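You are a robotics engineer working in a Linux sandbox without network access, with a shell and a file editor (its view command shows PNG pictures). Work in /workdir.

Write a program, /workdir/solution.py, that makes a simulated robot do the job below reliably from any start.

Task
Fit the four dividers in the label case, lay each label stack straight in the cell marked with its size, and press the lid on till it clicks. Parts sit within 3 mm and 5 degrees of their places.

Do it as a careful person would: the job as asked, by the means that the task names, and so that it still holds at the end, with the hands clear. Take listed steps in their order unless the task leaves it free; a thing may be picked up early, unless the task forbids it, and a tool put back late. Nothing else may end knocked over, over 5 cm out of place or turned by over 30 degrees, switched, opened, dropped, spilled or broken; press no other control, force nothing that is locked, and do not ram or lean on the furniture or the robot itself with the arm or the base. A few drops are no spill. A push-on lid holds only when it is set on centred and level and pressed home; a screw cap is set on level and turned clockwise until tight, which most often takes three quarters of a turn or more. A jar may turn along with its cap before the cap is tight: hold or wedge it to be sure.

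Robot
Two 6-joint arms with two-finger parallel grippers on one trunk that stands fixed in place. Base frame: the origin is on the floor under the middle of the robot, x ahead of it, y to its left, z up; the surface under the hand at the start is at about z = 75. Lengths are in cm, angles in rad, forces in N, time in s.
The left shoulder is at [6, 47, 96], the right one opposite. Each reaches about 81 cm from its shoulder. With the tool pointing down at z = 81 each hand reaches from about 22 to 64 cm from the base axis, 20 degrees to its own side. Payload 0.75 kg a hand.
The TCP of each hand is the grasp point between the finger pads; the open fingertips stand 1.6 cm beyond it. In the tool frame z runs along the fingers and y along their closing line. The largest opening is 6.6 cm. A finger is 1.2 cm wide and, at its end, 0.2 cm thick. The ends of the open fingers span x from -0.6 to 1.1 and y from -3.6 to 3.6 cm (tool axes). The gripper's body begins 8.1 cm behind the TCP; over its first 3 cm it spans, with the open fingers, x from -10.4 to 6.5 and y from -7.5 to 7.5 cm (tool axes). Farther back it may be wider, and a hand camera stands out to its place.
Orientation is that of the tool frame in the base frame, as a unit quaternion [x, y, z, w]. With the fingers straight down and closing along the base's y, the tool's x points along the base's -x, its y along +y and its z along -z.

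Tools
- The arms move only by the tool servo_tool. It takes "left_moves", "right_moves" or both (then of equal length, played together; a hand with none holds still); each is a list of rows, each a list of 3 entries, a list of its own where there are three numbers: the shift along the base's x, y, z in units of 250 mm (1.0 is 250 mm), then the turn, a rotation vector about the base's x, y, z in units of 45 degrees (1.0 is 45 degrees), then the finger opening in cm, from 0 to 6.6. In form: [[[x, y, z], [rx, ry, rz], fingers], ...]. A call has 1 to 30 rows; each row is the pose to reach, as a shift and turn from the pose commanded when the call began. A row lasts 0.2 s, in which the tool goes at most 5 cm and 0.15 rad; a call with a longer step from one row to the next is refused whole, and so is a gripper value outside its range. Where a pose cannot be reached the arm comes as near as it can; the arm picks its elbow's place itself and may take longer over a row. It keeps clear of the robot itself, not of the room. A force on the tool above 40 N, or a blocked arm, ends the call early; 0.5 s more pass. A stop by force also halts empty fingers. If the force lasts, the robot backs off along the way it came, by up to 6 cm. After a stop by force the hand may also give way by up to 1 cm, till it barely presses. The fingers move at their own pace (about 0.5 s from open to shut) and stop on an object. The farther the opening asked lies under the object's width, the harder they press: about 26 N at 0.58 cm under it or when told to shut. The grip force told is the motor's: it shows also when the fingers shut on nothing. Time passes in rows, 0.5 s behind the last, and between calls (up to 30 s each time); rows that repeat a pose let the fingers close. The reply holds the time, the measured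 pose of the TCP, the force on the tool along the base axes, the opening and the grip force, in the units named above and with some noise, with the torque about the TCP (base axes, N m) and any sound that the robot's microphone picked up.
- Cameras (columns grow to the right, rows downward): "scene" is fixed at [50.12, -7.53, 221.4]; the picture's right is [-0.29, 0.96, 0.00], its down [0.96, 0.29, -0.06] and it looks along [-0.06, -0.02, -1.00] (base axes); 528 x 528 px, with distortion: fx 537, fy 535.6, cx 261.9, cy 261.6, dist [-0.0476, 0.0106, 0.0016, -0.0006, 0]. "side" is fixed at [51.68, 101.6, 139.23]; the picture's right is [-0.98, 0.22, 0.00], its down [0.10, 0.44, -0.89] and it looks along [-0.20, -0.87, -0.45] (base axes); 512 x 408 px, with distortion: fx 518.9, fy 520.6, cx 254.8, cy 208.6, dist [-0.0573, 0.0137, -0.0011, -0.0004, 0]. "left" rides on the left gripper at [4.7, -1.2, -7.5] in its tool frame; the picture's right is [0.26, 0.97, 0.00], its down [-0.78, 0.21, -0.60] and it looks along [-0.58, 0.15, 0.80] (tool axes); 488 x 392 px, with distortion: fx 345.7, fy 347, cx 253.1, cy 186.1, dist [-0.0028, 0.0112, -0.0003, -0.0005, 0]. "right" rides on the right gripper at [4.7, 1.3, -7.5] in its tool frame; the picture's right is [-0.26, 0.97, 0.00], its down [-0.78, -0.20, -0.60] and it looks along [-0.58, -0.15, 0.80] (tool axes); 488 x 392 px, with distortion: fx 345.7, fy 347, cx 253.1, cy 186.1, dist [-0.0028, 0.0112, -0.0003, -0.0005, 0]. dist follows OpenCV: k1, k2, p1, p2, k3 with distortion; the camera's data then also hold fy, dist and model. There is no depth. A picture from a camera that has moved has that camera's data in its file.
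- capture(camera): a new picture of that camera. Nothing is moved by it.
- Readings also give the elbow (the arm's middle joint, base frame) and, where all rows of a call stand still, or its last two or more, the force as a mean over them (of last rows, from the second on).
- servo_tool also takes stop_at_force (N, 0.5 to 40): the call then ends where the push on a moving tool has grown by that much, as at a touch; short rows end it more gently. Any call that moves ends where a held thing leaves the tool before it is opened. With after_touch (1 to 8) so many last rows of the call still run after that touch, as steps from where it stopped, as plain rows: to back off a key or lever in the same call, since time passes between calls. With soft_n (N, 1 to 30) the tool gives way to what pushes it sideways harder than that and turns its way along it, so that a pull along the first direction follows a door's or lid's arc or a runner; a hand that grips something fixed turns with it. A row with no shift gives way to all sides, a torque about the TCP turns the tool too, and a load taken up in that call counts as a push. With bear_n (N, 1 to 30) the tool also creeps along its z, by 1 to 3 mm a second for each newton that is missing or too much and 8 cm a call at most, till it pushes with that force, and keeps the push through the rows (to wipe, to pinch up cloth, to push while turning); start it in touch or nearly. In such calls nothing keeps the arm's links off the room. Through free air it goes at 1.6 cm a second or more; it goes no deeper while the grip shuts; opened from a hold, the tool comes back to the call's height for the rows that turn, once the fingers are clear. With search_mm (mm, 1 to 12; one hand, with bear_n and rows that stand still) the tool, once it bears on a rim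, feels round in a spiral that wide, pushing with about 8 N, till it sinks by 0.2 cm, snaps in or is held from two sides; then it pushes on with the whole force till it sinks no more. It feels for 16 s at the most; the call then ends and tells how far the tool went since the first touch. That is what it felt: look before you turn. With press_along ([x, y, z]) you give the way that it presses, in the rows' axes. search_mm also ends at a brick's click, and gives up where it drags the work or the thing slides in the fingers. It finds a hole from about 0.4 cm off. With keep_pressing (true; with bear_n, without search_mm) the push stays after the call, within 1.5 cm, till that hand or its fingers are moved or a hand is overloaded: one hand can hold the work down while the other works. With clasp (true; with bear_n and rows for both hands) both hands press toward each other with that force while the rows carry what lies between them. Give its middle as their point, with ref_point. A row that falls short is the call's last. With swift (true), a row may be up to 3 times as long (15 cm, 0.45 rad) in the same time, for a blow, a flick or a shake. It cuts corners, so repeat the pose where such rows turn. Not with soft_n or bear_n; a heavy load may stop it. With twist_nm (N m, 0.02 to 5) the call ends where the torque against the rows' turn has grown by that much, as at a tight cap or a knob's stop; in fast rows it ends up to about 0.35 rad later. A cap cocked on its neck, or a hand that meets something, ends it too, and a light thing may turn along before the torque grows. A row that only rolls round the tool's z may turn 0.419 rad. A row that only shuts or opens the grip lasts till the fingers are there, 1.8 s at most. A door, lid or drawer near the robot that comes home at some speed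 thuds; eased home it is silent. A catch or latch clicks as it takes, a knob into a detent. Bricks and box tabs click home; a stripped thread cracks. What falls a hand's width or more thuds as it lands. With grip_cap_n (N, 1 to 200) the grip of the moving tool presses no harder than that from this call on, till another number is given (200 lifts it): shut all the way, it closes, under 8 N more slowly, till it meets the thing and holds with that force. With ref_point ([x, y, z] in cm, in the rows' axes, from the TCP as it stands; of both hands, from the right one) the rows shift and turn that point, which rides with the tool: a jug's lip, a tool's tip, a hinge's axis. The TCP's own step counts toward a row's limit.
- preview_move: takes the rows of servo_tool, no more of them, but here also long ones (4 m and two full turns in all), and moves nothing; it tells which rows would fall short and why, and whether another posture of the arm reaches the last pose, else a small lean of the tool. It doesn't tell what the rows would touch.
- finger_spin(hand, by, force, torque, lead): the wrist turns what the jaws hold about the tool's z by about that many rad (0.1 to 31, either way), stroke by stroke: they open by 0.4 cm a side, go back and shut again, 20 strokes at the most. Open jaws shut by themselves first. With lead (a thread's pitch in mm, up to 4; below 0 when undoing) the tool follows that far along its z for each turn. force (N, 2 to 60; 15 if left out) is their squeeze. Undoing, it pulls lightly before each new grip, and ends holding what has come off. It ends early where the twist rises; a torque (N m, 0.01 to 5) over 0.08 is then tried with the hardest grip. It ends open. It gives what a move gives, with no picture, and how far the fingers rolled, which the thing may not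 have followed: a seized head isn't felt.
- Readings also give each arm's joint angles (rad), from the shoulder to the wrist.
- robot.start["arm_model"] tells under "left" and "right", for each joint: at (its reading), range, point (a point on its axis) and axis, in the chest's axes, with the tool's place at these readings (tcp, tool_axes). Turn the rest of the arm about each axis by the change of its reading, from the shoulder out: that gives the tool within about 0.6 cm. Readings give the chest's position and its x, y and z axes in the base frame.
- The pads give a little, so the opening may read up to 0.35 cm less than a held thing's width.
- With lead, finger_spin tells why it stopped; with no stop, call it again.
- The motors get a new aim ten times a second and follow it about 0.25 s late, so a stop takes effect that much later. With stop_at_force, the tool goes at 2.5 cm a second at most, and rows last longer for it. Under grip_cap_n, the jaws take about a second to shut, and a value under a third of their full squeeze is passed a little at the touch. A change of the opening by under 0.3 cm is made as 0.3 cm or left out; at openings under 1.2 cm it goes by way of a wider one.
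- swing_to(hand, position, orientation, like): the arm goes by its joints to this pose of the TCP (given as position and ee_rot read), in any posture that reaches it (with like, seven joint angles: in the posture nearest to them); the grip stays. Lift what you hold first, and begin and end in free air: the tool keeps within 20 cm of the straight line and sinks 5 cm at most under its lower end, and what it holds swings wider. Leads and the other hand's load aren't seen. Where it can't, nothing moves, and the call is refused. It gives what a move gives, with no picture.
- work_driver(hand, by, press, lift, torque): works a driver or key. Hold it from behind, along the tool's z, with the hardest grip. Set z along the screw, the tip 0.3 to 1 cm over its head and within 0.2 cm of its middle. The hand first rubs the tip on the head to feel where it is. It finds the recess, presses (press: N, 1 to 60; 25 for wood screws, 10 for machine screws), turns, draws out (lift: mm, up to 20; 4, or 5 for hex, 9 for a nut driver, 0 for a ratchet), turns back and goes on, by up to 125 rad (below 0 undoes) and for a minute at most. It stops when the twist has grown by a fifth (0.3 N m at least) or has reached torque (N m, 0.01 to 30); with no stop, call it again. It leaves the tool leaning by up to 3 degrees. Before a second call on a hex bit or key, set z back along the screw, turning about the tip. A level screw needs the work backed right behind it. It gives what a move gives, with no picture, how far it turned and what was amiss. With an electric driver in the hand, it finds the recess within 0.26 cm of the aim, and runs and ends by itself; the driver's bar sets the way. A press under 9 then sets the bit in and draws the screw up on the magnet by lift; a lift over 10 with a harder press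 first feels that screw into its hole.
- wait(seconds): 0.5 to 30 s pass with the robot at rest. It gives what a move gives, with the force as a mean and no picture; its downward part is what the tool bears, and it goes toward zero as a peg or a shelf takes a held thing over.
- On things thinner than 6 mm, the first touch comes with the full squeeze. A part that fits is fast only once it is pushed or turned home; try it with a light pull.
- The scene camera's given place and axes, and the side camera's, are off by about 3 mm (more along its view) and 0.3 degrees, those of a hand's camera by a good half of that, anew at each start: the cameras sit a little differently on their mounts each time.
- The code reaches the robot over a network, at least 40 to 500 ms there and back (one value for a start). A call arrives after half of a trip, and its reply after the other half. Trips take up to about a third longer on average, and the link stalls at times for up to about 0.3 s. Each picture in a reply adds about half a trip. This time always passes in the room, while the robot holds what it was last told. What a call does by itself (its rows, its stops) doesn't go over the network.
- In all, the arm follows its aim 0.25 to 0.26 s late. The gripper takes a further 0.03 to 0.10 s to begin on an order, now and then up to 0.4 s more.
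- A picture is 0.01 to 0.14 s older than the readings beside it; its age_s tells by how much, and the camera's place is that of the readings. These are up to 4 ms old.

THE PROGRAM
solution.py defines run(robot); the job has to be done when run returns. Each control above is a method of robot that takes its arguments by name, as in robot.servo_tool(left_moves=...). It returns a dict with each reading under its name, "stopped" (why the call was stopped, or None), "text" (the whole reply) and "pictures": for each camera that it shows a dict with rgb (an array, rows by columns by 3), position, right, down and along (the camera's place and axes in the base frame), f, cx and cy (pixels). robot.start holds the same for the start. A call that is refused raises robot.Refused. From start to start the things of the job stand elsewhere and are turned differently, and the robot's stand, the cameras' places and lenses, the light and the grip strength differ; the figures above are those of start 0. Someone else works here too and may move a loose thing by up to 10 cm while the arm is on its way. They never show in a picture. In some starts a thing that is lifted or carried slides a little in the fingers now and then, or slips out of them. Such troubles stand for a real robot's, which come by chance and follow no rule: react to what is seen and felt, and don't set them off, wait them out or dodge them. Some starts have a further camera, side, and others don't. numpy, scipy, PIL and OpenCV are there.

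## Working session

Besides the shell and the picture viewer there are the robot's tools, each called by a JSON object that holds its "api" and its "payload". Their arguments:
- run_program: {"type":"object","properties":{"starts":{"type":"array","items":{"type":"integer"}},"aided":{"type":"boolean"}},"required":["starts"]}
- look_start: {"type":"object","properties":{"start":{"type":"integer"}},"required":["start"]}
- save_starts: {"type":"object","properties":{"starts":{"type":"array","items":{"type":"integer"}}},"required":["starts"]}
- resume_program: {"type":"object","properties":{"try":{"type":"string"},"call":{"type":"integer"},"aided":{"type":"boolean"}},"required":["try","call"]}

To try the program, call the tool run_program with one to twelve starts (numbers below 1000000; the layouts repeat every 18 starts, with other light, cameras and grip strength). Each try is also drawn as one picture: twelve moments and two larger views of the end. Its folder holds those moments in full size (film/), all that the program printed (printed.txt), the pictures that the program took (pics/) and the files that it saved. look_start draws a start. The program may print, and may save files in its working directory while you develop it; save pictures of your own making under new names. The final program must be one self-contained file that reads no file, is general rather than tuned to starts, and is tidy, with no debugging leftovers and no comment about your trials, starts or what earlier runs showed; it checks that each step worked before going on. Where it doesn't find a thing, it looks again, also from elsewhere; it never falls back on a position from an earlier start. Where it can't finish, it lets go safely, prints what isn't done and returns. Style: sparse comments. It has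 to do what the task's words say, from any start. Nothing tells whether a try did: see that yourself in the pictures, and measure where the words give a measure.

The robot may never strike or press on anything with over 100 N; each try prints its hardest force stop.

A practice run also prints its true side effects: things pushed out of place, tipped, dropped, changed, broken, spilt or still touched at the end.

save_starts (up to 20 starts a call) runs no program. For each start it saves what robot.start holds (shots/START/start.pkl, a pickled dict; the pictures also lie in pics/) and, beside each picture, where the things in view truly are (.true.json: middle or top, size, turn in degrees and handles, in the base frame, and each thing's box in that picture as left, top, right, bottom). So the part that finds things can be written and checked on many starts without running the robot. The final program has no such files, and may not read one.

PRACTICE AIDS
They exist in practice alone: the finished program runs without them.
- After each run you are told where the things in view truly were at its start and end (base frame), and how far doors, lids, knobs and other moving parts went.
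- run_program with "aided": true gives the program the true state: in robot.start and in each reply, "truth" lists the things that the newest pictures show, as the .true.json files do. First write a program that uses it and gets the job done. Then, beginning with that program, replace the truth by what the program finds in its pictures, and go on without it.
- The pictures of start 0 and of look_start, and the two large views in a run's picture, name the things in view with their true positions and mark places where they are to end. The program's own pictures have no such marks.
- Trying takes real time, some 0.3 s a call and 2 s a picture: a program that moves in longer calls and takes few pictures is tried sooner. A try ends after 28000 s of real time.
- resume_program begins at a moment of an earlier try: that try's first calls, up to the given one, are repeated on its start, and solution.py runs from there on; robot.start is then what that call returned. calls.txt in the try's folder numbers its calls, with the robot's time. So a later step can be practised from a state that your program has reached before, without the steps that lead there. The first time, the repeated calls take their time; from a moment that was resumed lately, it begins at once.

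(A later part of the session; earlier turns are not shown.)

```bash
cd /workdir && wc -l src/*.py && cat src/a_base.py
```

```text
  225 src/a_base.py
  153 src/b_see.py
  323 src/c_world.py
  280 src/d_job.py
  422 src/e_steps.py
 1403 total
"""Fits the dividers, the label stacks and the lid of the label case. Lengths in cm."""
import contextlib
import itertools

import cv2
import numpy as np
from scipy.optimize import linear_sum_assignment
from scipy.spatial.transform import Rotation

X, Y, Z = np.eye(3)
NONE = np.zeros(3)
DEG = np.pi / 180
SIGNS = (-1, 1)
YAWS = np.arange(-30, 31, 3) * DEG

TABLE = 75.0
TRAY_FLOOR = TABLE + 0.4
CASE = np.array([15.6, 18.6, 3.0])
WALL, CASE_FLOOR, DEPTH = 0.3, 0.4, 2.6
PITCH = np.array([5.1, 6.1])
STACK = np.array([2.7, 4.8, 2.3])
BAND = 3.2
LONG, SHORT, THICK, HIGH = 17.9, 14.9, 0.3, 2.0
RACK_PITCH = 3.5
RACK, TRAY = np.array([20.0, 38.0]), np.array([20.0, 26.0])
LID = np.array([16.3, 19.3, 0.8])
HANDLE = np.array([1.35, 4.85, 3.22])
LID_SEAT = 2.38

# size: colour of its band and mark, and its cell
SIZES = {
    'L': ((45, 90, 185), (1, -1)), 'M': ((50, 140, 65), (1, 0)), 'S': ((235, 205, 45), (1, 1)),
    'XXXL': ((115, 65, 165), (0, -1)), 'XXL': ((230, 125, 40), (0, 0)), 'XL': ((205, 50, 48), (0, 1)),
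    '6XL': ((230, 230, 230), (-1, -1)), '5XL': ((55, 160, 165), (-1, 0)), '4XL': ((235, 160, 190), (-1, 1)),
}
DARK, SLATE, GREY, PALE, WHITE = (50, 50, 52), (90, 96, 108), (130, 132, 135), (185, 190, 190), (215, 220, 222)
BEIGE, SAND, BROWN, MILKY = (175, 168, 145), (160, 141, 103), (120, 101, 73), (150, 156, 168)


class Trouble(Exception):
    """A step did not work out."""


# ---------------------------------------------------------------- geometry

def turn(vector):
    return Rotation.from_rotvec(vector).as_matrix()


def pose(position=NONE, rotation=np.eye(3)):
    T = np.eye(4)
    T[:3, :3], T[:3, 3] = rotation, position
    return T


def flat(x, y, z, yaw=0.0):
    return pose((x, y, z), turn(Z * yaw))


def yaw_of(T):
    return np.arctan2(T[1, 0], T[0, 0])


def inv(T):
    return pose(-T[:3, :3].T @ T[:3, 3], T[:3, :3].T)


def apply(T, points):
    return np.asarray(points, float) @ T[:3, :3].T + T[:3, 3]


def twist(x):
    return pose(x[:3], turn(x[3:]))


def shifted(T, x):
    """T moved by x[:3] and turned about its own origin by x[3:], both in the outer axes."""
    return pose(T[:3, 3] + x[:3], turn(x[3:]) @ T[:3, :3])


def raised(T, height):
    return pose(Z * height) @ T


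def diff(A, B):
    return np.r_[A[:3, 3] - B[:3, 3], Rotation.from_matrix(A[:3, :3] @ B[:3, :3].T).as_rotvec()]


def spread(shift, angle):
    return np.r_[np.ones(3) * shift, np.ones(3) * angle * DEG]


def on_table(shift, angle):
    return np.array([shift, shift, 0.02, 0.1 * DEG, 0.1 * DEG, angle * DEG])


# ---------------------------------------------------------------- shapes

def edge(a, b, out, inner, outer, seen=NONE, unseen=NONE):
    """Points on an edge that shows while the face `seen` looks at the eye and the face `unseen` does not."""
    a, b = np.array(a, float), np.array(b, float)
    length = np.linalg.norm(b - a)
    count = int(np.clip(length / 0.2, 2, 8 + length * 1.5))
    return [np.r_[a + (b - a) * (k + 0.5) / count, (b - a) / length, out, inner, outer, seen, unseen, count ** -0.6]
            for k in range(count)]


def frame(centre, size, inner, outer, sign=1):
    """The four edges of a level rectangle."""
    rows = []
    for (u, v), s in itertools.product(((X, Y), (Y, X)), SIGNS):
        middle, half = centre + s * u * (u[:2] @ size[:2]) / 2, v * (v[:2] @ size[:2] / 2 - 0.15)
        rows += edge(middle - half, middle + half, s * sign * u, inner, outer)
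    return rows


def outline(box, colour, ground, skip=lambda u, v: False):
    """The edges of a box that can be its silhouette."""
    centre, size = box
    rows = []
    for (i, j), s, t in itertools.product(itertools.permutations(range(3), 2), SIGNS, SIGNS):
        u, v, w = s * np.eye(3)[i], t * np.eye(3)[j], np.eye(3)[3 - i - j]
        middle, half = centre + (u + v) * size / 2, w * np.maximum(size / 2 - 0.12, size / 5)
        if not skip(u, v):
            rows += edge(middle - half, middle + half, u + v, colour, ground, u, v)
    return rows


def block(x, y, bottom, size):
    return np.array([x, y, bottom + size[2] / 2]), np.array(size, float)


class Shape:
    """Edges for the hand cameras, boxes that hide things, and a sketch from above for the scene camera."""

    def __init__(self, edges, boxes=(), sketch=()):
        rows = np.array(edges)
        self.point, self.along, self.out, self.inner, self.outer, self.seen, self.unseen = np.hsplit(rows[:, :21], 7)
        self.weight, self.boxes, self.sketch = rows[:, 21], boxes, sketch


def case_shape():
    edges = frame(Z * CASE[2], CASE, WHITE, DARK) + frame(Z * CASE[2], CASE - 2 * WALL, WHITE, GREY, -1)
    edges += outline(block(0, 0, 0, CASE), GREY, DARK, lambda u, v: u[2] + v[2] > 0)
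    sketch = [(0, 0, *(CASE[:2] + 2), DARK), (0, 0, *CASE[:2], PALE)]
    for colour, cell in SIZES.values():
        x, y = PITCH * cell
        edges += frame(np.array([x, y, CASE_FLOOR + 0.07]), (3.59, 4.59), GREY if min(colour) > 150 else colour, PALE)
        sketch.append((x, y, 3.6, 4.6, colour))
    boxes = []
    for s in SIGNS:
        boxes += [block(s * (CASE[0] - WALL) / 2, 0, 0, (WALL, CASE[1], CASE[2])),
                  block(0, s * (CASE[1] - WALL) / 2, 0, (CASE[0], WALL, CASE[2]))]
        for t in SIGNS:
            boxes += [block(s * 7.3, t * PITCH[1] / 2, CASE_FLOOR, (0.4, 0.9, 1.9)),
                      block(s * PITCH[0] / 2, t * 8.8, CASE_FLOOR, (0.9, 0.4, 1.9))]
    return Shape(edges, boxes, sketch)


def stack_shape(colour):
    width, length, height = STACK
    end = (length - BAND) / 2
    edges = outline(block(0, 0, 0, (width, BAND, height)), colour, GREY, lambda u, v: u[1] or v[1] or u[2] + v[2] < 1)
    for s in SIGNS:
        edges += outline(block(0, s * (length - end) / 2, 0, (width - 0.06, end, height - 0.03)), DARK, GREY,
                         lambda u, v: s * (u[1] + v[1]) < 0 or u[2] + v[2] < 0)
        y = s * BAND / 2
        edges += edge((-1.2, y, height), (1.2, y, height), s * Y, colour, DARK, Z)
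        for t in SIGNS:
            edges += edge((t * width / 2, y, 0.8), (t * width / 2, y, height - 0.2), s * Y, colour, DARK, t * X)
    sketch = [(0, 0, width + 2.4, length + 2, GREY), (0, 0, width, length, DARK), (0, 0, width, BAND, PALE)]
    return Shape(edges, [block(0, 0, 0, STACK)], sketch)


def band_shape(colour):
    """A stack in a hand or a cell, where only the top of its band stands out."""
    return Shape(frame(Z * STACK[2], (STACK[0], BAND), colour, 0.3 * np.array(colour)), [block(0, 0, 0, STACK)])


def divider_shape(length):
    box = block(0, 0, 0, (length, THICK, HIGH))
    edges = outline(box, DARK, BEIGE, lambda u, v: not (u[0] or v[0]))
    notch, half = PITCH[1] / 2 if length == LONG else PITCH[0] / 2, length / 2 - 0.15
    for (a, b), s in itertools.product(((-half, -notch - 0.5), (0.5 - notch, notch - 0.5), (notch + 0.5, half)), SIGNS):
        y = s * THICK / 2
        edges += edge((a, y, HIGH), (b, y, HIGH), s * Y + Z, SLATE, SAND, Z, s * Y)
        edges += edge((a, y, HIGH), (b, y, HIGH), s * Y - Z, SLATE, BROWN, Z, -s * Y)
        edges += edge((a, y, 0), (b, y, 0), s * Y - Z, DARK, BEIGE, s * Y, -Z)
    return Shape(edges, [box])


def lid_shape(ground):
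    cap = block(0, 0, 0, LID)
    handle = block(0, 0, LID[2], HANDLE - Z * LID[2])
    edges = outline(handle, DARK, PALE) + outline(cap, DARK, GREY, lambda u, v: v[2] >= 0)
    for u, s in itertools.product((X, Y), SIGNS):
        middle, half = (s * u / 2 + Z) * LID, (X + Y - u) * (LID / 2 - 0.4)
        edges += edge(middle - half, middle + half, s * u - Z, MILKY, DARK, Z, -s * u)
        edges += edge(middle - half, middle + half, s * u + Z, MILKY, ground, Z, s * u)
    return Shape(edges, [cap, handle], [(0, 0, 11, 14, PALE), (0, 0, *HANDLE[:2], SLATE)])


def fingers_shape(gap):
    edges = []
    for s in SIGNS:
        front, back = np.array([0.79, s * gap / 2, 1.75]), np.array([-0.19, s * (gap / 2 - 0.01), 1.74])
        outer, rise, fall = front + s * 0.175 * Y, np.array([0.199, s * 0.441, -1]), np.array([-0.365, s * 0.101, -1])
        edges += edge(front + 0.15 * (back - front), front + 0.85 * (back - front), -s * Y, DARK, PALE)
        edges += edge(outer + 0.2 * rise, outer + 3 * rise, (1, s * 0.5, 0.5), DARK, PALE)
        edges += edge(back + 0.2 * fall, back + 4 * fall, -s * Y, DARK, PALE)
    return Shape(edges)


def finger_hulls(gap):
    hulls = []
    for s in SIGNS:
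        hulls.append([(x + dx * d, s * (gap / 2 + y + dy * d), 1.75 - d)
                      for d in (0, 7.5) for x, dx in ((0.79, 0.2), (-0.19, -0.365)) for y, dy in ((0, 0.1), (0.18, 0.44))])
        hulls.append([(x, s * (gap / 2 + y), z)
                      for x, z in ((2.25, -3.85), (2.8, -4.4), (3.1, -6.5), (0, -6.5), (0, -4)) for y in (0.58, 3.4)])
    return hulls


BODY_HULLS = [list(itertools.product(*ranges)) for ranges in (
    ((-3.5, 3.5), (-7.5, 7.5), (-12, -6)), ((-10.4, 6.5), (-2.8, 2.8), (-14, -7.5)), ((-4, 4), (-4, 4), (-24, -10)))]
```

```bash
cd /workdir && cat src/b_see.py
```

```text
# ---------------------------------------------------------------- pictures

def sample(image, uv):
    grid = uv.reshape(len(uv), -1, 2).astype(np.float32)
    values = cv2.remap(image, grid, None, cv2.INTER_LINEAR, borderMode=cv2.BORDER_REPLICATE)
    return values.reshape(uv.shape[:-1] + image.shape[2:])


def tone(rgb):
    return np.log(np.asarray(rgb, np.float32) + 20)


def channels(rgb):
    """Lightness and two axes of hue."""
    return tone(rgb) @ np.float32([[0.33, 1, 0.55], [0.33, -1, 0.55], [0.33, 0, -1.1]])


def brightness(rgb):
    return tone(rgb).max(-1)


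def unit(v):
    return v / (np.linalg.norm(v, axis=-1, keepdims=True) + 1e-9)


class View:
    def __init__(self, picture, camera):
        self.camera, self.rgb = camera, picture['rgb'].astype(np.float32)
        self.focal = np.array([picture['f'], picture.get('fy', picture['f'])])
        self.centre, self.dist = np.array([picture['cx'], picture['cy']]), picture.get('dist', np.zeros(5))
        self.sharp = cv2.GaussianBlur(self.rgb, (0, 0), 0.6)
        self.soft = tone(cv2.GaussianBlur(self.rgb, (0, 0), 1.2))
        self.mask = np.zeros(self.rgb.shape[:2], np.uint8)

    def project(self, points):
        p = apply(inv(self.camera.pose), points)
        x, y = np.moveaxis(p[..., :2] / np.maximum(p[..., 2:], 0.5), -1, 0)
        r = np.minimum(x * x + y * y, 2)
        k1, k2, p1, p2, k3 = self.dist
        gain = 1 + r * (k1 + r * (k2 + r * k3))
        bent = [x * gain + 2 * p1 * x * y + p2 * (r + 2 * x * x), y * gain + p1 * (r + 2 * y * y) + 2 * p2 * x * y]
        return np.stack(bent, -1) * self.focal + self.centre

    def cover(self, T, hulls):
        for hull in hulls:
            points = apply(T, hull)
            if apply(inv(self.camera.pose), points)[:, 2].max() > 1:
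                corners = cv2.convexHull(np.round(self.project(points)).astype(np.int32))
                cv2.fillConvexPoly(self.mask, corners, 1)
                cv2.polylines(self.mask, [corners], True, 1, 6)

    def free(self, uv):
        height, width = self.mask.shape
        u, v = np.moveaxis(np.round(uv).astype(int), -1, 0)
        inside = (u >= 2) & (u < width - 2) & (v >= 2) & (v < height - 2)
        return inside & (self.mask[np.clip(v, 0, height - 1), np.clip(u, 0, width - 1)] == 0)

    def find_edges(self, uv, normal, contrast, reach):
        """Offset along the normal, and trust, of the nearest step in colour of the expected kind."""
        s = np.arange(-reach - 1.5, reach + 1.6, 0.5)
        across = np.array([-1.5, 0, 1.5])[:, None] * (normal[:, ::-1] * (-1, 1))[:, None, None]
        points = uv[:, None, None] + s[:, None, None] * normal[:, None, None] + across
        level = (sample(self.sharp, points).mean(2) * unit(contrast)[:, None]).sum(2)
        slope = (level[:, 2:] - level[:, :-2]) * self.free(points[:, 1:-1, 1])
        before, here, after, s = slope[:, :-2], slope[:, 1:-1], slope[:, 2:], s[2:-2]
        merit = (here >= before) * (here > after) * np.sqrt(np.maximum(here, 0)) * np.exp(-0.6 * (s / reach) ** 2)
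        best = np.arange(len(uv)), merit.argmax(1)
        a, b, c = before[best], here[best], after[best]
        offset = s[best[1]] + 0.5 * np.clip(0.5 * (a - c) / np.minimum(a - 2 * b + c, -1e-6), -1, 1)
        return offset, (merit[best] > 0) * np.clip((b - 2.5) / 8, 0, 1)

    def match(self, uv, normal, contrast, weight, reach):
        """Score and shift at which the edges lie best on the picture."""
        line = np.arange(-reach, reach + 1, 2)
        shifts = np.stack(np.meshgrid(line, line), -1).reshape(-1, 2)
        at = uv[:, None] + shifts
        step = sample(self.soft, at + 2 * normal[:, None]) - sample(self.soft, at - 2 * normal[:, None])
        along = np.maximum((step * unit(contrast)[:, None]).sum(2), 0)
        alike = along / (np.linalg.norm(step, axis=2) + 0.03)
        strong = np.minimum(along / (0.5 * np.linalg.norm(contrast, axis=1)[:, None]), 1)
        score = weight @ (strong * alike ** 4 * self.free(at)) * (1 - 0.15 * (shifts ** 2).sum(1) / reach ** 2)
        return score.max(), shifts[score.argmax()]


class Plan:
    """A picture from above as a map of the table at one height."""
    ORIGIN, EXTENT, SCALE = np.array([15.0, -85.0]), (62, 140), 4

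    def __init__(self, view, height):
        x, y = np.indices(np.multiply(self.EXTENT, self.SCALE)) / self.SCALE + self.ORIGIN[:, None, None]
        self.xy = np.stack([x, y], -1)
        uv = view.project(np.stack([x, y, np.full_like(x, height)], -1))
        self.rgb, self.shown = sample(view.sharp, uv), view.free(uv)

    def scores(self, sketch, yaws, look=channels):
        """For each place, how well the sketch fits there and at which yaw."""
        half = np.max([(abs(x) + w / 2, abs(y) + h / 2) for x, y, w, h, _ in sketch], 0)
        rows, cols = np.int32(half * self.SCALE)
        grid = np.moveaxis(np.mgrid[-rows:rows + 1, -cols:cols + 1], 0, -1) / self.SCALE
        padded = cv2.copyMakeBorder(look(self.rgb), rows, rows, cols, cols, cv2.BORDER_REPLICATE)
        scores = []
        for yaw in yaws:
            local = grid @ turn(Z * yaw)[:2, :2]
            image = np.ones(grid.shape[:2] + (3,)) * sketch[0][4]
            for x, y, w, h, colour in sketch:
                inside = np.clip((np.array([w, h]) / 2 - abs(local - (x, y))) * self.SCALE + 0.5, 0, 1)
                image += inside.prod(2)[..., None] * (colour - image)
            pattern = look(cv2.GaussianBlur(image, (0, 0), 0.9))
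            scores.append(cv2.matchTemplate(padded, pattern, cv2.TM_CCOEFF_NORMED))
        return np.max(scores, 0) * self.shown, np.asarray(yaws)[np.argmax(scores, 0)]

    def plain(self, size):
        """Where the ground is pale and not strongly coloured."""
        mean = cv2.blur(self.rgb, (size * self.SCALE,) * 2)
        return (mean.min(2) > 0.6 * mean.max(2)) & (mean.mean(2) > 0.5 * np.percentile(self.rgb.mean(2), 97))

    def hue(self):
        hue = cv2.blur(channels(self.rgb), (9, 7))[..., 1:]
        return hue - 0.6 * np.median(hue[(abs(hue).max(2) < 0.2) & self.plain(2)], 0)

    def banded(self):
        """Where a patch between dark ends is brighter or more coloured than the ground."""
        light = brightness(self.rgb)
        patch = cv2.blur(cv2.morphologyEx(light, cv2.MORPH_CLOSE, np.ones((4, 4))), (7, 7))
        dark = cv2.erode(cv2.blur(light, (1, 7)), np.ones((3, 5)))
        ends = np.max([np.roll(dark, 8 * s, 1) for s in SIGNS], 0)
        ground = cv2.dilate(cv2.medianBlur(np.uint8(self.rgb[..., 1]), 33), np.ones((25, 25)))
        ground = tone(np.maximum(ground, 0.45 * np.percentile(self.rgb, 98)))
        colour = np.linalg.norm(self.hue(), axis=2)
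        return np.clip((patch - ends) / 0.4, 0, 1) * np.clip((patch - ground + colour - 0.05) / 0.25, 0, 1)

    def likeness(self, places, colours):
        """How near the hue at each place is to each colour, which glare may pale."""
        got = self.hue()[tuple(np.int32((places - self.ORIGIN) * self.SCALE).T)]
        full = channels(colours)[:, None, 1:]
        strength = np.minimum(np.maximum((got * unit(full)).sum(2), 0.16), 1.1 * np.linalg.norm(full, axis=2))
        miss = np.linalg.norm(got - strength[..., None] * unit(full), axis=2)
        return 1 / (1 + (miss / (0.08 + 0.12 * strength)) ** 3)

    def inside(self, T, size):
        return (abs((self.xy - T[:2, 3]) @ T[:2, :2]) < size[:2] / 2).all(2)

    def best(self, score, yaw):
        at = np.unravel_index(score.argmax(), score.shape)
        return score[at], self.xy[at], yaw[at]

    def peaks(self, score, yaw, count, apart):
        for _ in range(count):
            peak = self.best(score, yaw)
            score = score * (np.linalg.norm(self.xy - peak[1], axis=2) > apart)
            yield peak
```

```bash
cd /workdir && cat src/c_world.py
```

```text
# ---------------------------------------------------------------- what is where

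class Body:
    """A pose in a parent body, with its place in the world's filter."""

    def __init__(self, world, name, shapes=(), size=NONE, parent=None, local=None):
        self.world, self.name, self.shapes, self.parent, self.local = world, name, shapes, parent, local
        self.size, self.length, self.width = np.array(size), max(size[:2]), min(size[:2])
        self.slot, self.play, self.source = world.enter(self), on_table(0.7, 3), None

    @property
    def pose(self):
        return self.parent.pose @ self.local if self.parent else self.local

    @property
    def loose(self):
        return self.parent in (None, self.world.table)

    @property
    def shape(self):
        """A second shape tells how the thing looks in a hand or in the case."""
        return self.shapes[0 if self.loose else -1]

    def put(self, T, sigma, parent=None):
        self.parent = parent or self.world.table
        self.local = inv(self.parent.pose) @ T
        self.world.loosen(self.slot, sigma, keep=0)

    def loosen(self, sigma):
        self.world.loosen(self.slot, sigma)

    def nudge(self, x):
        if self.local is not None:
            self.local = self.local @ twist(x[self.slot])

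    def motions(self):
        """For each part of the state that moves the body: slot, centre of turning and the twist it causes."""
        T = self.pose
        return [(self.slot, T[:3, 3], np.kron(np.eye(2), T[:3, :3]))] + (self.parent.motions() if self.parent else [])


class Sighting:
    """The edge points of some bodies that a view should show."""

    def __init__(self, view, bodies, solids):
        eye, parts = view.camera.pose, []
        for k, body in enumerate(bodies):
            shape, T = body.shape, body.pose
            to_eye = unit(apply(inv(T), eye[:3, 3]) - shape.point)
            shown = ((to_eye * shape.seen).sum(1) > 0.02) | ~shape.seen.any(1)
            shown &= ((to_eye * shape.unseen).sum(1) < 0.02) | ~shape.unseen.any(1)
            points = apply(T, shape.point)
            uv, depth = view.project(points), apply(inv(eye), points)[:, 2]
            step = 0.02 * view.focal[0] / np.maximum(depth, 1)
            along, out = (view.project(apply(T, shape.point + 0.02 * d)) - uv for d in (shape.along, shape.out))
            normal = unit(along)[:, ::-1] * (-1, 1)
            side = (out * normal).sum(1)
            shown &= (depth > 2) & view.free(uv) & (np.linalg.norm(along, axis=1) > 0.2 * step) & (abs(side) > 0.1 * step)
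            shown[shown] = ~self.hidden(eye[:3, 3], points[shown], solids)
            columns = (np.full(len(uv), k), shape.point, uv, uv - 10 * out, normal * np.sign(side)[:, None],
                       shape.inner, shape.outer, shape.weight)
            parts.append([column[shown] for column in columns])
        self.bodies = bodies
        self.owner, self.point, self.uv, self.inside, self.normal, self.inner, self.outer, self.weight = map(np.concatenate, zip(*parts))
        self.contrast = tone(self.outer) - tone(self.inner)

    @staticmethod
    def hidden(eye, points, solids):
        hit, distance = np.zeros(len(points), bool), np.linalg.norm(points - eye, axis=1)
        for T, size in solids:
            start = apply(inv(T), eye)
            ray = apply(inv(T), points) - start + 1e-9
            a, b = (-size / 2 - start) / ray, (size / 2 - start) / ray
            enter, leave = np.minimum(a, b).max(1), np.maximum(a, b).min(1)
            hit |= ((np.minimum(leave, 1) - enter) * distance > 0.08) & (leave > 0)
        return hit

    def right_hues(self, view):
        """The share of the coloured edges that have their colour inside."""
        want, got = channels(self.inner)[:, 1:], channels(sample(view.sharp, self.inside))[:, 1:]
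        strength = (want ** 2).sum(1)
        gain = np.clip((got * want).sum(1) / (strength + 1e-6), 0.3, 1.2)
        right = np.linalg.norm(got - gain[:, None] * want, axis=1) < 0.28
        coloured = (strength > 0.1) | (self.inner.min(1) > 225)
        return right[coloured].mean() if coloured.sum() > 8 else 1.0

    def points(self):
        poses = np.array([body.pose for body in self.bodies])[self.owner]
        return np.einsum('nij,nj->ni', poses[:, :3, :3], self.point) + poses[:, :3, 3]

    def jacobian(self, view, direction, size):
        """How the points move in the picture, along `direction`, with the state."""
        points = self.points()
        uv = view.project(points)
        slope = np.stack([((view.project(points + 1e-3 * e) - uv) * direction).sum(1) / 1e-3 for e in (X, Y, Z)], 1)
        H = np.zeros((len(points), size))
        for body, share in [(view.camera, -np.ones(len(uv)))] + [(b, self.owner == k) for k, b in enumerate(self.bodies)]:
            for slot, centre, motion in body.motions():
                H[:, slot] += share[:, None] * (np.c_[slope, np.cross(points - centre, slope)] @ motion)
        return uv, H


class World:
    """A Kalman filter over the arms' errors, the cameras' mounts and the poses of all things."""

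    def __init__(self):
        self.members, self.cov = [], np.zeros((0, 0))
        self.table = Body(self, 'table', local=pose())  # carries the scene camera's error
        self.table.loosen(np.array([0.7, 0.7, 0, 0, 0, 0.3 * DEG]))

    def enter(self, member):
        if member not in self.members:
            self.members.append(member)
        self.cov = np.pad(self.cov, (0, 6))
        return slice(len(self.cov) - 6, len(self.cov))

    def loosen(self, slot, sigma, keep=1.0):
        self.cov[slot] *= keep
        self.cov[:, slot] *= keep
        self.cov[slot, slot] += np.diag(np.square(sigma))

    def solids(self):
        return [(body.pose @ pose(centre), size) for body in self.members
                if isinstance(body, Body) and body.shapes and body.local is not None for centre, size in body.shape.boxes]

    def search(self, view, seen):
        """Where the edge points lie in the picture, within what is known of their places."""
        few = np.linspace(0, len(seen.uv) - 1, min(len(seen.uv), 150)).astype(int)
        points, weight = seen.points(), seen.weight[few]
        middle, arm = points.mean(0), seen.uv - seen.uv.mean(0)
        H = np.stack([seen.jacobian(view, e, len(self.cov))[1] for e in np.eye(2)], 1)
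        shift, radius = H.mean(0), np.sqrt((arm ** 2).sum(1).mean())
        reach = 2 * int(np.clip(1.5 * np.sqrt(np.linalg.eigvalsh(shift @ self.cov @ shift.T)[1]) + 2, 2, 40))

        def steps(flow):
            slope = np.einsum('ni,nik->k', flow, H) / (arm ** 2).sum()
            count = int(min(2.5 * np.sqrt(slope @ self.cov @ slope), 0.3) * radius / 3 + 0.5)
            return 3 / radius * np.arange(-count, count + 1)

        def trial(angle, zoom):
            uv = view.project((1 + zoom) * (points - middle) @ turn(Z * angle).T + middle)
            score, offset = view.match(uv[few], seen.normal[few], seen.contrast[few], weight, reach)
            return score, angle, zoom, uv + offset

        angle = max(trial(angle, 0) for angle in steps(arm[:, ::-1] * (-1, 1)))[1]
        return max(trial(angle, zoom) for zoom in steps(arm))[3]

    def fit(self, view, bodies, least=0.5):
        """Corrects the state by the bodies' edges in the view, if enough of them are found."""
        before, size = [dict(vars(member)) for member in self.members], len(self.cov)
        x = np.zeros(size)

        def restore():
            for member, state in zip(self.members, before):
                vars(member).update(state)

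        def solve(H, miss, weight):
            gain = np.eye(size) + (H.T * weight) @ H @ self.cov
            pull = np.linalg.solve(gain, (H.T * weight) @ (miss + H @ x))
            x[:] = self.cov @ pull
            restore()
            for member in self.members:
                member.nudge(x)
            return gain, x @ pull

        seen = Sighting(view, bodies, self.solids())
        if len(seen.uv) < 12:
            return False
        found = self.search(view, seen)
        for _ in range(2):
            (uv, across), (_, down) = (seen.jacobian(view, e, size) for e in np.eye(2))
            solve(np.r_[across, down], (found - uv).T.ravel(), 1 / len(uv))
        for reach in (6, 4, 2.5, 2):
            seen = Sighting(view, bodies, self.solids())
            if len(seen.uv) < 12:
                restore()
                return False
            offset, trust = view.find_edges(seen.uv, seen.normal, seen.outer - seen.inner, reach)
            found = seen.uv + offset[:, None] * seen.normal
            for _ in range(3):
                uv, H = seen.jacobian(view, seen.normal, size)
                miss = ((found - uv) * seen.normal).sum(1)
                gain, surprise = solve(H, miss, trust / (1 + (3.5 * miss / reach) ** 2) ** 2)
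        share = np.average((abs(miss) < 1.2) & (trust > 0.1), weights=seen.weight)
        DEV.fit(locals())  #DEV
        if share < least or surprise > 80 or seen.right_hues(view) < 0.45:
            restore()
            return False
        cov = self.cov @ np.linalg.inv(gain)
        self.cov = (cov + cov.T) / 2
        return True


# ---------------------------------------------------------------- arms

DOWN = np.diag([-1.0, 1.0, -1.0])
TIP = np.array([0.3, 0, 1.75])
UPPER_ARM, FOREARM, HAND = np.array([5.97, 0, 29.98]), 30.0, 19.95
REACH = 58.3


def hand(tip, heading, tilt, lean=0.0):
    """Tool pose with the fingertips at `tip` and the wrist leaning by `tilt` toward `heading` and by `lean` to its left."""
    R = turn(Z * heading * DEG) @ turn(-X * lean * DEG) @ turn(Y * tilt * DEG) @ DOWN
    return pose(tip - R @ TIP, R)


class Arm:
    """Moves the true tool, as the filter knows it, and makes up for the joints' dead bands."""
    DEAD_BAND = np.array([3.0, 14.0, 6.5, 2.0, 3.0, 2.0]) / 1000
    COMPLIANCE = 4.5e-5
    WOBBLE = spread(0.07, 0.25)

    def __init__(self, robot, world, name):
        self.robot, self.world, self.name, self.side = robot, world, name, 1 if name == 'left' else -1
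        self.shoulder = np.array([6.0, 47.0 * self.side, 96.0])
        self.offset, self.wobble, self.slack = np.zeros((3, 6))
        self.offset_slot, self.wobble_slot = world.enter(self), world.enter(self)
        world.loosen(self.offset_slot, np.array([1.2, 1.0, 1.2, 3.0, 1.5, 2.5]) * DEG)
        world.loosen(self.wobble_slot, self.WOBBLE)
        along = unit(np.array([-0.5765, 0.1533 * self.side, 0.8025]))
        right = unit(np.cross(along, Z))
        mount = pose((4.7, -1.25 * self.side, -7.5), np.c_[right, np.cross(along, right), along])
        self.camera = Body(world, 'camera', parent=self, local=mount)
        self.camera.loosen(spread(0.17, 0.15))
        self.fingers, self.fingers_seen = Body(world, 'fingers', parent=self, local=pose()), 0
        self.read(robot.start)
        self.aim, self.opening, self.load = self.forward(self.q)[0], 6.6, None

    def forward(self, q):
        """Tool pose and Jacobian at these joint angles."""
        R, p, axes = np.eye(3), self.shoulder, []
        roll = -self.side * Z
        for angle, axis, link in zip(q, (roll, Y, Y, roll, Y, roll), (NONE, UPPER_ARM, FOREARM * Z, NONE, NONE, HAND * Z)):
            axes.append((p, R @ axis))
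            R = R @ cv2.Rodrigues(axis * angle)[0]
            p = p + R @ link
        at, axis = np.swapaxes(axes, 0, 1)
        return pose(p, R), np.c_[np.cross(axis, p - at), axis].T

    def joints(self, T):
        """Joint angles for a tool pose, elbow up."""
        x, y, z = apply(T, -HAND * Z) - self.shoulder
        upper, span = np.linalg.norm(UPPER_ARM), np.linalg.norm((x, y, z))
        bend = np.arccos(np.clip((span ** 2 - upper ** 2 - FOREARM ** 2) / (2 * upper * FOREARM), -1, 1))
        pitch = np.arctan2(np.hypot(x, y), z) - np.arctan2(FOREARM * np.sin(bend), upper + FOREARM * np.cos(bend))
        bearing, kink = np.arctan2(y, x), np.arctan2(UPPER_ARM[0], UPPER_ARM[2])
        wrist = (turn(Z * bearing) @ turn(Y * (pitch + bend))).T @ T[:3, :3]
        a, b, c = Rotation.from_matrix(wrist).as_euler('ZYZ')
        return np.array([-self.side * bearing, pitch - kink, bend + kink, -self.side * a, b, -self.side * c])

    def stretch(self, T):
        """Distance of the wrist from the shoulder."""
        return np.linalg.norm(apply(T, -HAND * Z) - self.shoulder)

    def reaches(self, T, margin=0.0):
        q = self.joints(T) - self.offset
        return self.stretch(T) < REACH - margin and q[1] < 1.15 and 0.25 < q[4] < 2.1 and abs(q[5]) < 2.95 - 0.05 * margin

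    def within_reach(self, T):
        """T, drawn toward the shoulder as far as need be."""
        toward = unit((self.shoulder - apply(T, -HAND * Z)) * (1, 1, 0))
        return pose(toward * 1.03 * max(0, self.stretch(T) - REACH + 0.3)) @ T

    def read(self, reply):
        told = pose(reply[self.name + '_position'], Rotation.from_quat(reply[self.name + '_ee_rot']).as_matrix())
        self.q = self.joints(told)
        self.gap, self.force = reply[self.name + '_finger_gap'], np.array(reply[self.name + '_force'])
        self.nudge(np.zeros(len(self.world.cov)))

    def nudge(self, x):
        self.offset, self.wobble = self.offset + x[self.offset_slot], self.wobble + x[self.wobble_slot]
        T, self.jacobian = self.forward(self.q + self.offset)
        self.pose = shifted(T, self.wobble)

    def motions(self):
        return [(self.offset_slot, self.pose[:3, 3], self.jacobian), (self.wobble_slot, self.pose[:3, 3], np.eye(6))]

    def plan(self, targets, pace):
        """Poses to command on the way through the targets: straight over short ways, by the joints over long ones."""
        way = diff(targets[-1], self.pose)
        keep = np.exp(-np.linalg.norm(way[:3]) / 10 - np.linalg.norm(way[3:]) / 0.4)
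        self.world.loosen(self.wobble_slot, self.WOBBLE * np.sqrt(1.03 - keep ** 2), keep)
        self.wobble = self.wobble * keep
        path = [self.q + self.offset]
        for target in targets:
            first, last = path[-1], self.joints(shifted(target, -self.wobble))
            start = self.forward(first)[0]
            way = diff(self.forward(last)[0], start)
            angle = max(np.linalg.norm(way[3:]), abs(last - first)[5] - abs(last - first)[3])
            count = int(1.2 * max(np.linalg.norm(way[:3]) / pace, angle / min(0.135, pace / 8))) + 1
            straight = np.linalg.norm(way[:2]) < 6 and angle < 0.5
            for f in np.interp(np.arange(1, count + 1) / count, (0, 0.7, 1), (0, 0.84, 1)):
                path.append(self.joints(shifted(start, way * f)) if straight else first + (last - first) * f)
        aims = [self.aim]
        for before, after in zip(path, path[1:]):
            slack, self.slack = self.slack, np.clip(self.slack + (after - before) / 0.001, -1, 1)
            reverses = pace < 2.5 and (self.DEAD_BAND * abs(self.slack - slack)).max() > 0.01
            for q in (before, after) if reverses else (after,):
                way = diff(self.forward(q - self.offset + self.DEAD_BAND * self.slack)[0], aims[-1])
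                count = int(max(np.linalg.norm(way[:3]) / 4.95, np.linalg.norm(way[3:]) / 0.149)) + 1
                aims += [shifted(aims[-1], way * (k + 1) / count) for k in range(count)]
        return aims[1:]

    def harder(self, force):
        """The command that makes the tool, where it is, press down harder by this force."""
        return self.forward(self.joints(self.aim) - self.COMPLIANCE * force * self.jacobian[2])[0]

    def swivel(self, way):
        """The command that shifts the tool sideways and turns it about the upright by the wrist alone."""
        step = np.r_[NONE, np.linalg.solve(self.jacobian[[0, 1, 5], 3:], way[[0, 1, 5]])]
        slack, self.slack = self.slack, np.clip(self.slack + step / 0.001, -1, 1)
        return self.forward(self.joints(self.aim) + step + self.DEAD_BAND * (self.slack - slack))[0]

    def row(self, aim):
        way = diff(aim, self.aim)
        return [list(way[:3] / 25), list(way[3:] / (np.pi / 4)), self.opening]

    def anchor(self, gain):
        """In free air, the arm's rest shows where its command lies."""
        self.aim = shifted(self.aim, gain * diff(self.forward(self.q + self.DEAD_BAND * self.slack)[0], self.aim))
```

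```bash
cd /workdir && cat src/d_job.py
```

```text
# ---------------------------------------------------------------- the job

class Job:
    def __init__(self, robot):
        self.robot, self.world = robot, World()
        self.left, self.right = self.arms = [Arm(robot, self.world, name) for name in ('left', 'right')]
        scene = robot.start['pictures']['scene']
        mount = pose(scene['position'], np.c_[scene['right'], scene['down'], scene['along']])
        self.scene = Body(self.world, 'camera', parent=self.world.table, local=mount)
        self.case = Body(self.world, 'case', [case_shape()], (WALL, CASE[1]))
        self.lid = Body(self.world, 'lid', [lid_shape(BEIGE), lid_shape(DARK)], HANDLE)
        self.stacks = [Body(self.world, size, [stack_shape(colour), band_shape(colour)], STACK)
                       for size, (colour, _) in SIZES.items()]
        self.dividers = [Body(self.world, name, [divider_shape(length)], (length, THICK))
                         for name, length in (('long divider', LONG), ('short divider', SHORT)) * 2]
        self.todo = self.dividers[::2] + self.dividers[1::2] + self.stacks + [self.lid]
        self.rack = self.tray = self.relay = None
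        self.snapped = False

    # ---- moving

    def play(self, aims, pause=0, **options):
        """Commands each arm's list of poses; tells why it stopped early, if it did."""
        count = max(map(len, aims.values())) + pause
        aims = {arm: rows + rows[-1:] * (count - len(rows)) for arm, rows in aims.items()}
        for first in range(0, count, 30):
            moves = {arm.name + '_moves': [arm.row(aim) for aim in rows[first:first + 30]] for arm, rows in aims.items()}
            reply = self.robot.servo_tool(**moves, **options)
            self.snapped |= 'snap' in reply['text'] or 'click' in reply['text']
            DEV.reply = reply  #DEV
            for arm in self.arms:
                arm.read(reply)
            for arm, rows in aims.items():
                arm.aim = rows[first:first + 30][-1]
            if reply['stopped']:
                for arm in aims:
                    arm.anchor(1.0)
                return reply['stopped']

    def move(self, ways, pace=4.2, touching=False, **options):
        """Takes each arm through its list of tool poses."""
        aims = {arm: arm.plan(targets, pace) if targets else [arm.aim] for arm, targets in ways.items()}
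        stopped = self.play(aims, **options)
        DEV.move(locals())  #DEV
        for arm in self.arms:
            if arm.load and arm.gap < 0.4 * arm.load.width:
                thing, arm.load = arm.load, None
                thing.put(thing.pose, thing.play)
                thing.play = on_table(0.7, 3)
                raise Trouble('it left the fingers')
        if stopped:
            raise Trouble(stopped)
        if not touching:
            for arm in ways:
                arm.anchor(1.0 if len(aims[arm]) > 3 else 0.6)

    def go(self, arm, *targets, **options):
        self.move({arm: targets}, **options)

    def press(self, arm, force):
        """Bears down in steps till the arm feels this force or something snaps home."""
        for _ in range(4 + int(force / 3)):
            lack = force - np.linalg.norm(arm.force)
            if lack < 1.5 or self.snapped or self.play({arm: [arm.harder(min(0.8 * lack, 4))]}, pause=1):
                break
            DEV.say('  press', arm.force, arm.pose[:3, 3], self.snapped)  #DEV

    def bear(self, arm, force):
        self.play({arm: [arm.harder(share * force) for share in (0.4, 0.7, 1)]}, pause=1)

    def settle(self, arm, target, shift, angle, tries=3):
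        """Corrects the tool's pose till it lies within these limits, given along and across the fingers and in height."""
        level = turn(Z * yaw_of(target))
        for _ in range(tries):
            miss = diff(target, arm.pose)
            if (abs(miss[:3] @ level) < shift).all() and np.linalg.norm(miss[3:]) < angle * DEG:
                break
            self.go(arm, target, pace=2.0)

    def trim(self, arm, target, axes=(X, Y), tries=6):
        """Lines the tool up along these of its axes and in yaw with the wrist, whose joints have the least play."""
        level = np.array(axes) @ turn(Z * yaw_of(target)).T
        for _ in range(tries):
            miss = diff(target, arm.pose)
            miss[:3] = np.clip(level @ miss[:3], -0.4, 0.4) @ level
            if np.linalg.norm(miss[:3]) + 8 * abs(miss[5]) < 0.09:
                break
            self.play({arm: [arm.swivel(0.85 * miss)]}, pause=1)
        DEV.say('    trim', _, level @ diff(target, arm.pose)[:3], diff(target, arm.pose)[5] / DEG)  #DEV

    def grip(self, arm, opening, **options):
        arm.opening = opening
        self.go(arm, touching=True, pause=1, **options)

    def lift(self, arm, height=3.0, pace=1.0):
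        self.go(arm, arm.within_reach(raised(arm.pose, height)), pace=pace)

    def over(self, arm, target, height=TABLE + 11):
        """A way to the target that crosses the things at a safe height."""
        if np.linalg.norm(diff(target, arm.pose)[:2]) < 2:
            return [target]
        return [arm.within_reach(raised(T, height - T[2, 3])) for T in (arm.pose, target) if T[2, 3] < height - 0.5] + [target]

    def aside(self, arm):
        """A waiting pose clear of the other arm's work."""
        return hand((34, self.case.pose[1, 3] + 9 + 30 * arm.side, 90), 90 * arm.side, 20)

    def approach(self, arm, target):
        other = self.right if arm is self.left else self.left
        self.move({arm: self.over(arm, arm.within_reach(target)), other: self.over(other, self.aside(other))})

    def park(self):
        self.move({arm: self.over(arm, hand((12, 22 * arm.side, 98), 90 * arm.side, 0), TABLE + 18) for arm in self.arms})

    # ---- looking

    def view(self, arm):
        view = View(self.robot.capture(camera=arm.name)['pictures'][arm.name], arm.camera)
        if arm.gap > 6 and arm.fingers_seen < 3:
            arm.fingers.shapes = [fingers_shape(arm.gap)]
            arm.fingers_seen += self.world.fit(view, [arm.fingers], least=0.55)
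        for other in self.arms:
            view.cover(other.pose, finger_hulls(other.gap) + (BODY_HULLS if other is not arm else []))
        return view

    def spot(self, view, *bodies, least=0.5):
        """Fits things, allowing for a push or a slide since they were last seen."""
        for share in (0.07, 1):
            for body in bodies:
                body.loosen(share * body.play)
            if self.world.fit(view, bodies, least):
                return True
        return False

    def sight(self, arm, thing):
        """Measures a thing with this hand's camera; gives the view."""
        view, bodies = self.view(arm), self.kin(thing) if thing in self.dividers else [thing]
        least = 0.6 if thing is self.case else 0.35 if thing in self.dividers else 0.45
        if not self.spot(view, *bodies, least=least):
            raise Trouble(f'the {thing.name} is not where it was')
        return view

    def aim_camera(self, arm, point, bearing, elevation, distance):
        """Tool pose whose camera sees the point from that side, just ahead of the open fingers."""
        away = turn(Z * bearing * DEG) @ turn(-Y * elevation * DEG) @ X
        right = turn(Z * bearing * DEG) @ -Y
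        R = np.c_[right, np.cross(-away, right), -away] @ turn(-X * 7 * DEG)
        return arm.within_reach(pose(point + distance * away, R) @ inv(arm.camera.local))

    def watch_pose(self, bearing):
        return self.aim_camera(self.left, apply(self.case.pose, 2 * Z), bearing, 38, 30)

    def kin(self, thing):
        """The loose things of the same kind."""
        kind = next((group for group in (self.dividers, self.stacks) if thing in group), [thing])
        return [body for body in kind if body.loose]

    def overview(self, place=None, elevation=80):
        """A picture from above: the scene camera's, or a hand's from over a place."""
        self.park()
        if place is None:
            return View(self.robot.capture(camera='scene')['pictures']['scene'], self.scene)
        arm = self.left if place[1] > 0 else self.right
        self.go(arm, self.aim_camera(arm, place, 90 * arm.side, elevation, 38))
        return self.view(arm)

    def overviews(self, missing, closer):
        if not closer:
            yield self.overview()
        for elevation in (88, 70):
            known = [body.pose[:3, 3] for body in self.kin(missing[0]) if body.local is not None]
            if known:
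                yield self.overview(np.mean(known, 0), elevation)
        yield self.overview()
        for y in (15, -10, -40):
            yield self.overview(np.array([42, y, TABLE]))

    def survey(self, bodies, closer=False):
        """Finds things anew, looking from elsewhere for those that do not show."""
        missing = list(bodies)
        for view in self.overviews(missing, closer):
            for find in (self.find_case, self.find_dividers, self.find_lid, self.find_stacks):
                for body in find(view, missing):
                    missing.remove(body)
            if not missing:
                return
        raise Trouble('not found: ' + ', '.join(body.name for body in missing))

    def floor(self, xy):
        """Height of the ground at a place."""
        for T, size in ((self.rack, RACK), (self.tray, TRAY)):
            if T is not None and (abs((xy - T[:2, 3]) @ T[:2, :2]) < size / 2).all():
                return TRAY_FLOOR
        return TABLE

    def find_case(self, view, wanted):
        if self.case not in wanted:
            return []
        sketch = list(self.case.shape.sketch)
        contents = [thing for thing in self.dividers + self.stacks if thing.parent is self.case]
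        for thing in contents:
            sketch.append((*thing.local[:2, 3], *abs(thing.local[:2, :2]) @ thing.size[:2], DARK))
            if thing in self.stacks:
                sketch.append((*thing.local[:2, 3], STACK[0], BAND, SIZES[thing.name][0]))
        plan = Plan(view, TABLE + CASE_FLOOR + HIGH * len(contents) / 13)
        scores, turns = plan.scores(sketch, YAWS)
        if self.case.local is not None:
            scores *= np.linalg.norm(plan.xy - self.case.pose[:2, 3], axis=2) < 16
        score, xy, yaw = plan.best(scores, turns)
        DEV.say('case', score, xy, yaw / DEG)  #DEV
        if score < 0.4:
            return []
        self.case.put(flat(*xy, TABLE, yaw), on_table(0.3, 2))
        return [self.case]

    def find_lid(self, view, wanted):
        if self.lid not in wanted or self.rack is None:
            return []
        plan = Plan(view, TRAY_FLOOR + HANDLE[2] - 0.5)
        scores, turns = plan.scores(self.lid.shape.sketch, YAWS)
        score, xy, yaw = plan.best(scores * plan.plain(10), turns)
        DEV.say('lid', score, xy, yaw / DEG)  #DEV
        if score < 0.5:
            return []
        self.lid.put(flat(*xy, self.floor(xy), yaw), on_table(0.45, 3))
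        return [self.lid]

    def find_dividers(self, view, wanted):
        slots = {divider: RACK[1] / 2 - (k + 1) * RACK_PITCH for k, divider in enumerate(self.dividers) if divider in wanted}
        if not slots:
            return []
        plan = Plan(view, TRAY_FLOOR + 0.5 * HIGH)
        sketch = [(0, 0, *(RACK + 3), DARK), (0, 0, *RACK, BEIGE)] + [(0, y, SHORT, 0.4, GREY) for y in slots.values()]
        score, xy, yaw = plan.best(*plan.scores(sketch, YAWS / 2))
        DEV.say('rack', score, xy, yaw / DEG)  #DEV
        if score < 0.4:
            return []
        self.rack = flat(*xy, TRAY_FLOOR, yaw)
        for divider, y in slots.items():
            divider.put(self.rack @ pose(y * Y), on_table(0.4, 1.5))
        return list(slots)

    def find_stacks(self, view, wanted):
        stacks = [stack for stack in self.stacks if stack in wanted]
        if not stacks:
            return []
        plan = Plan(view, TRAY_FLOOR + STACK[2] - 0.2)
        scores, turns = plan.scores(stacks[0].shape.sketch, YAWS[::2], brightness)
        scores *= plan.banded() * ~plan.inside(self.case.pose, CASE)
        for stack in self.stacks:
            if stack.loose and stack not in stacks:
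                scores *= ~plan.inside(stack.pose, 1.5 * STACK)
        fits, places, yaws = map(np.array, zip(*plan.peaks(scores, turns, 60, 2.6)))
        merit = fits * plan.likeness(places, [SIZES[stack.name][0] for stack in stacks])
        merit *= merit > 0.2
        if self.tray is None:
            if merit.any(1).mean() < 0.5:
                return []
            self.tray = flat(*np.median(places[merit.argmax(1)[merit.any(1)]], 0), TRAY_FLOOR)
        merit *= np.linalg.norm(places - self.tray[:2, 3], axis=1) < 24
        found = []
        for k, n in zip(*linear_sum_assignment(merit, maximize=True)):
            if merit[k, n]:
                stacks[k].put(flat(*places[n], self.floor(places[n]), yaws[n]), on_table(0.4, 5))
                found.append(stacks[k])
                DEV.say(stacks[k].name, merit[k, n], places[n], yaws[n] / DEG)  #DEV
        # a missing band may be one that glare has made look pale
        return [stack for stack in found if found == stacks or min(SIZES[stack.name][0]) < 150]

    def calibrate(self, case):
        """Learns the arms' errors from the case, seen from two sides."""
        seen = []
        for near, heading, tilt, bearing in (((0, -1, 12), -90, 33, 125), ((-6, -2, 8), -35, 10, 90)):
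            above = self.right.within_reach(hand(case.pose[:3, 3] + near, heading, tilt))
            self.move({self.right: [above], self.left: [self.watch_pose(bearing)]})
            seen.append([self.spot(self.view(arm), case, least=0.6) for arm in (self.right, self.left)])
        if not np.any(seen, 0).all():
            raise Trouble('it is not in sight')
```

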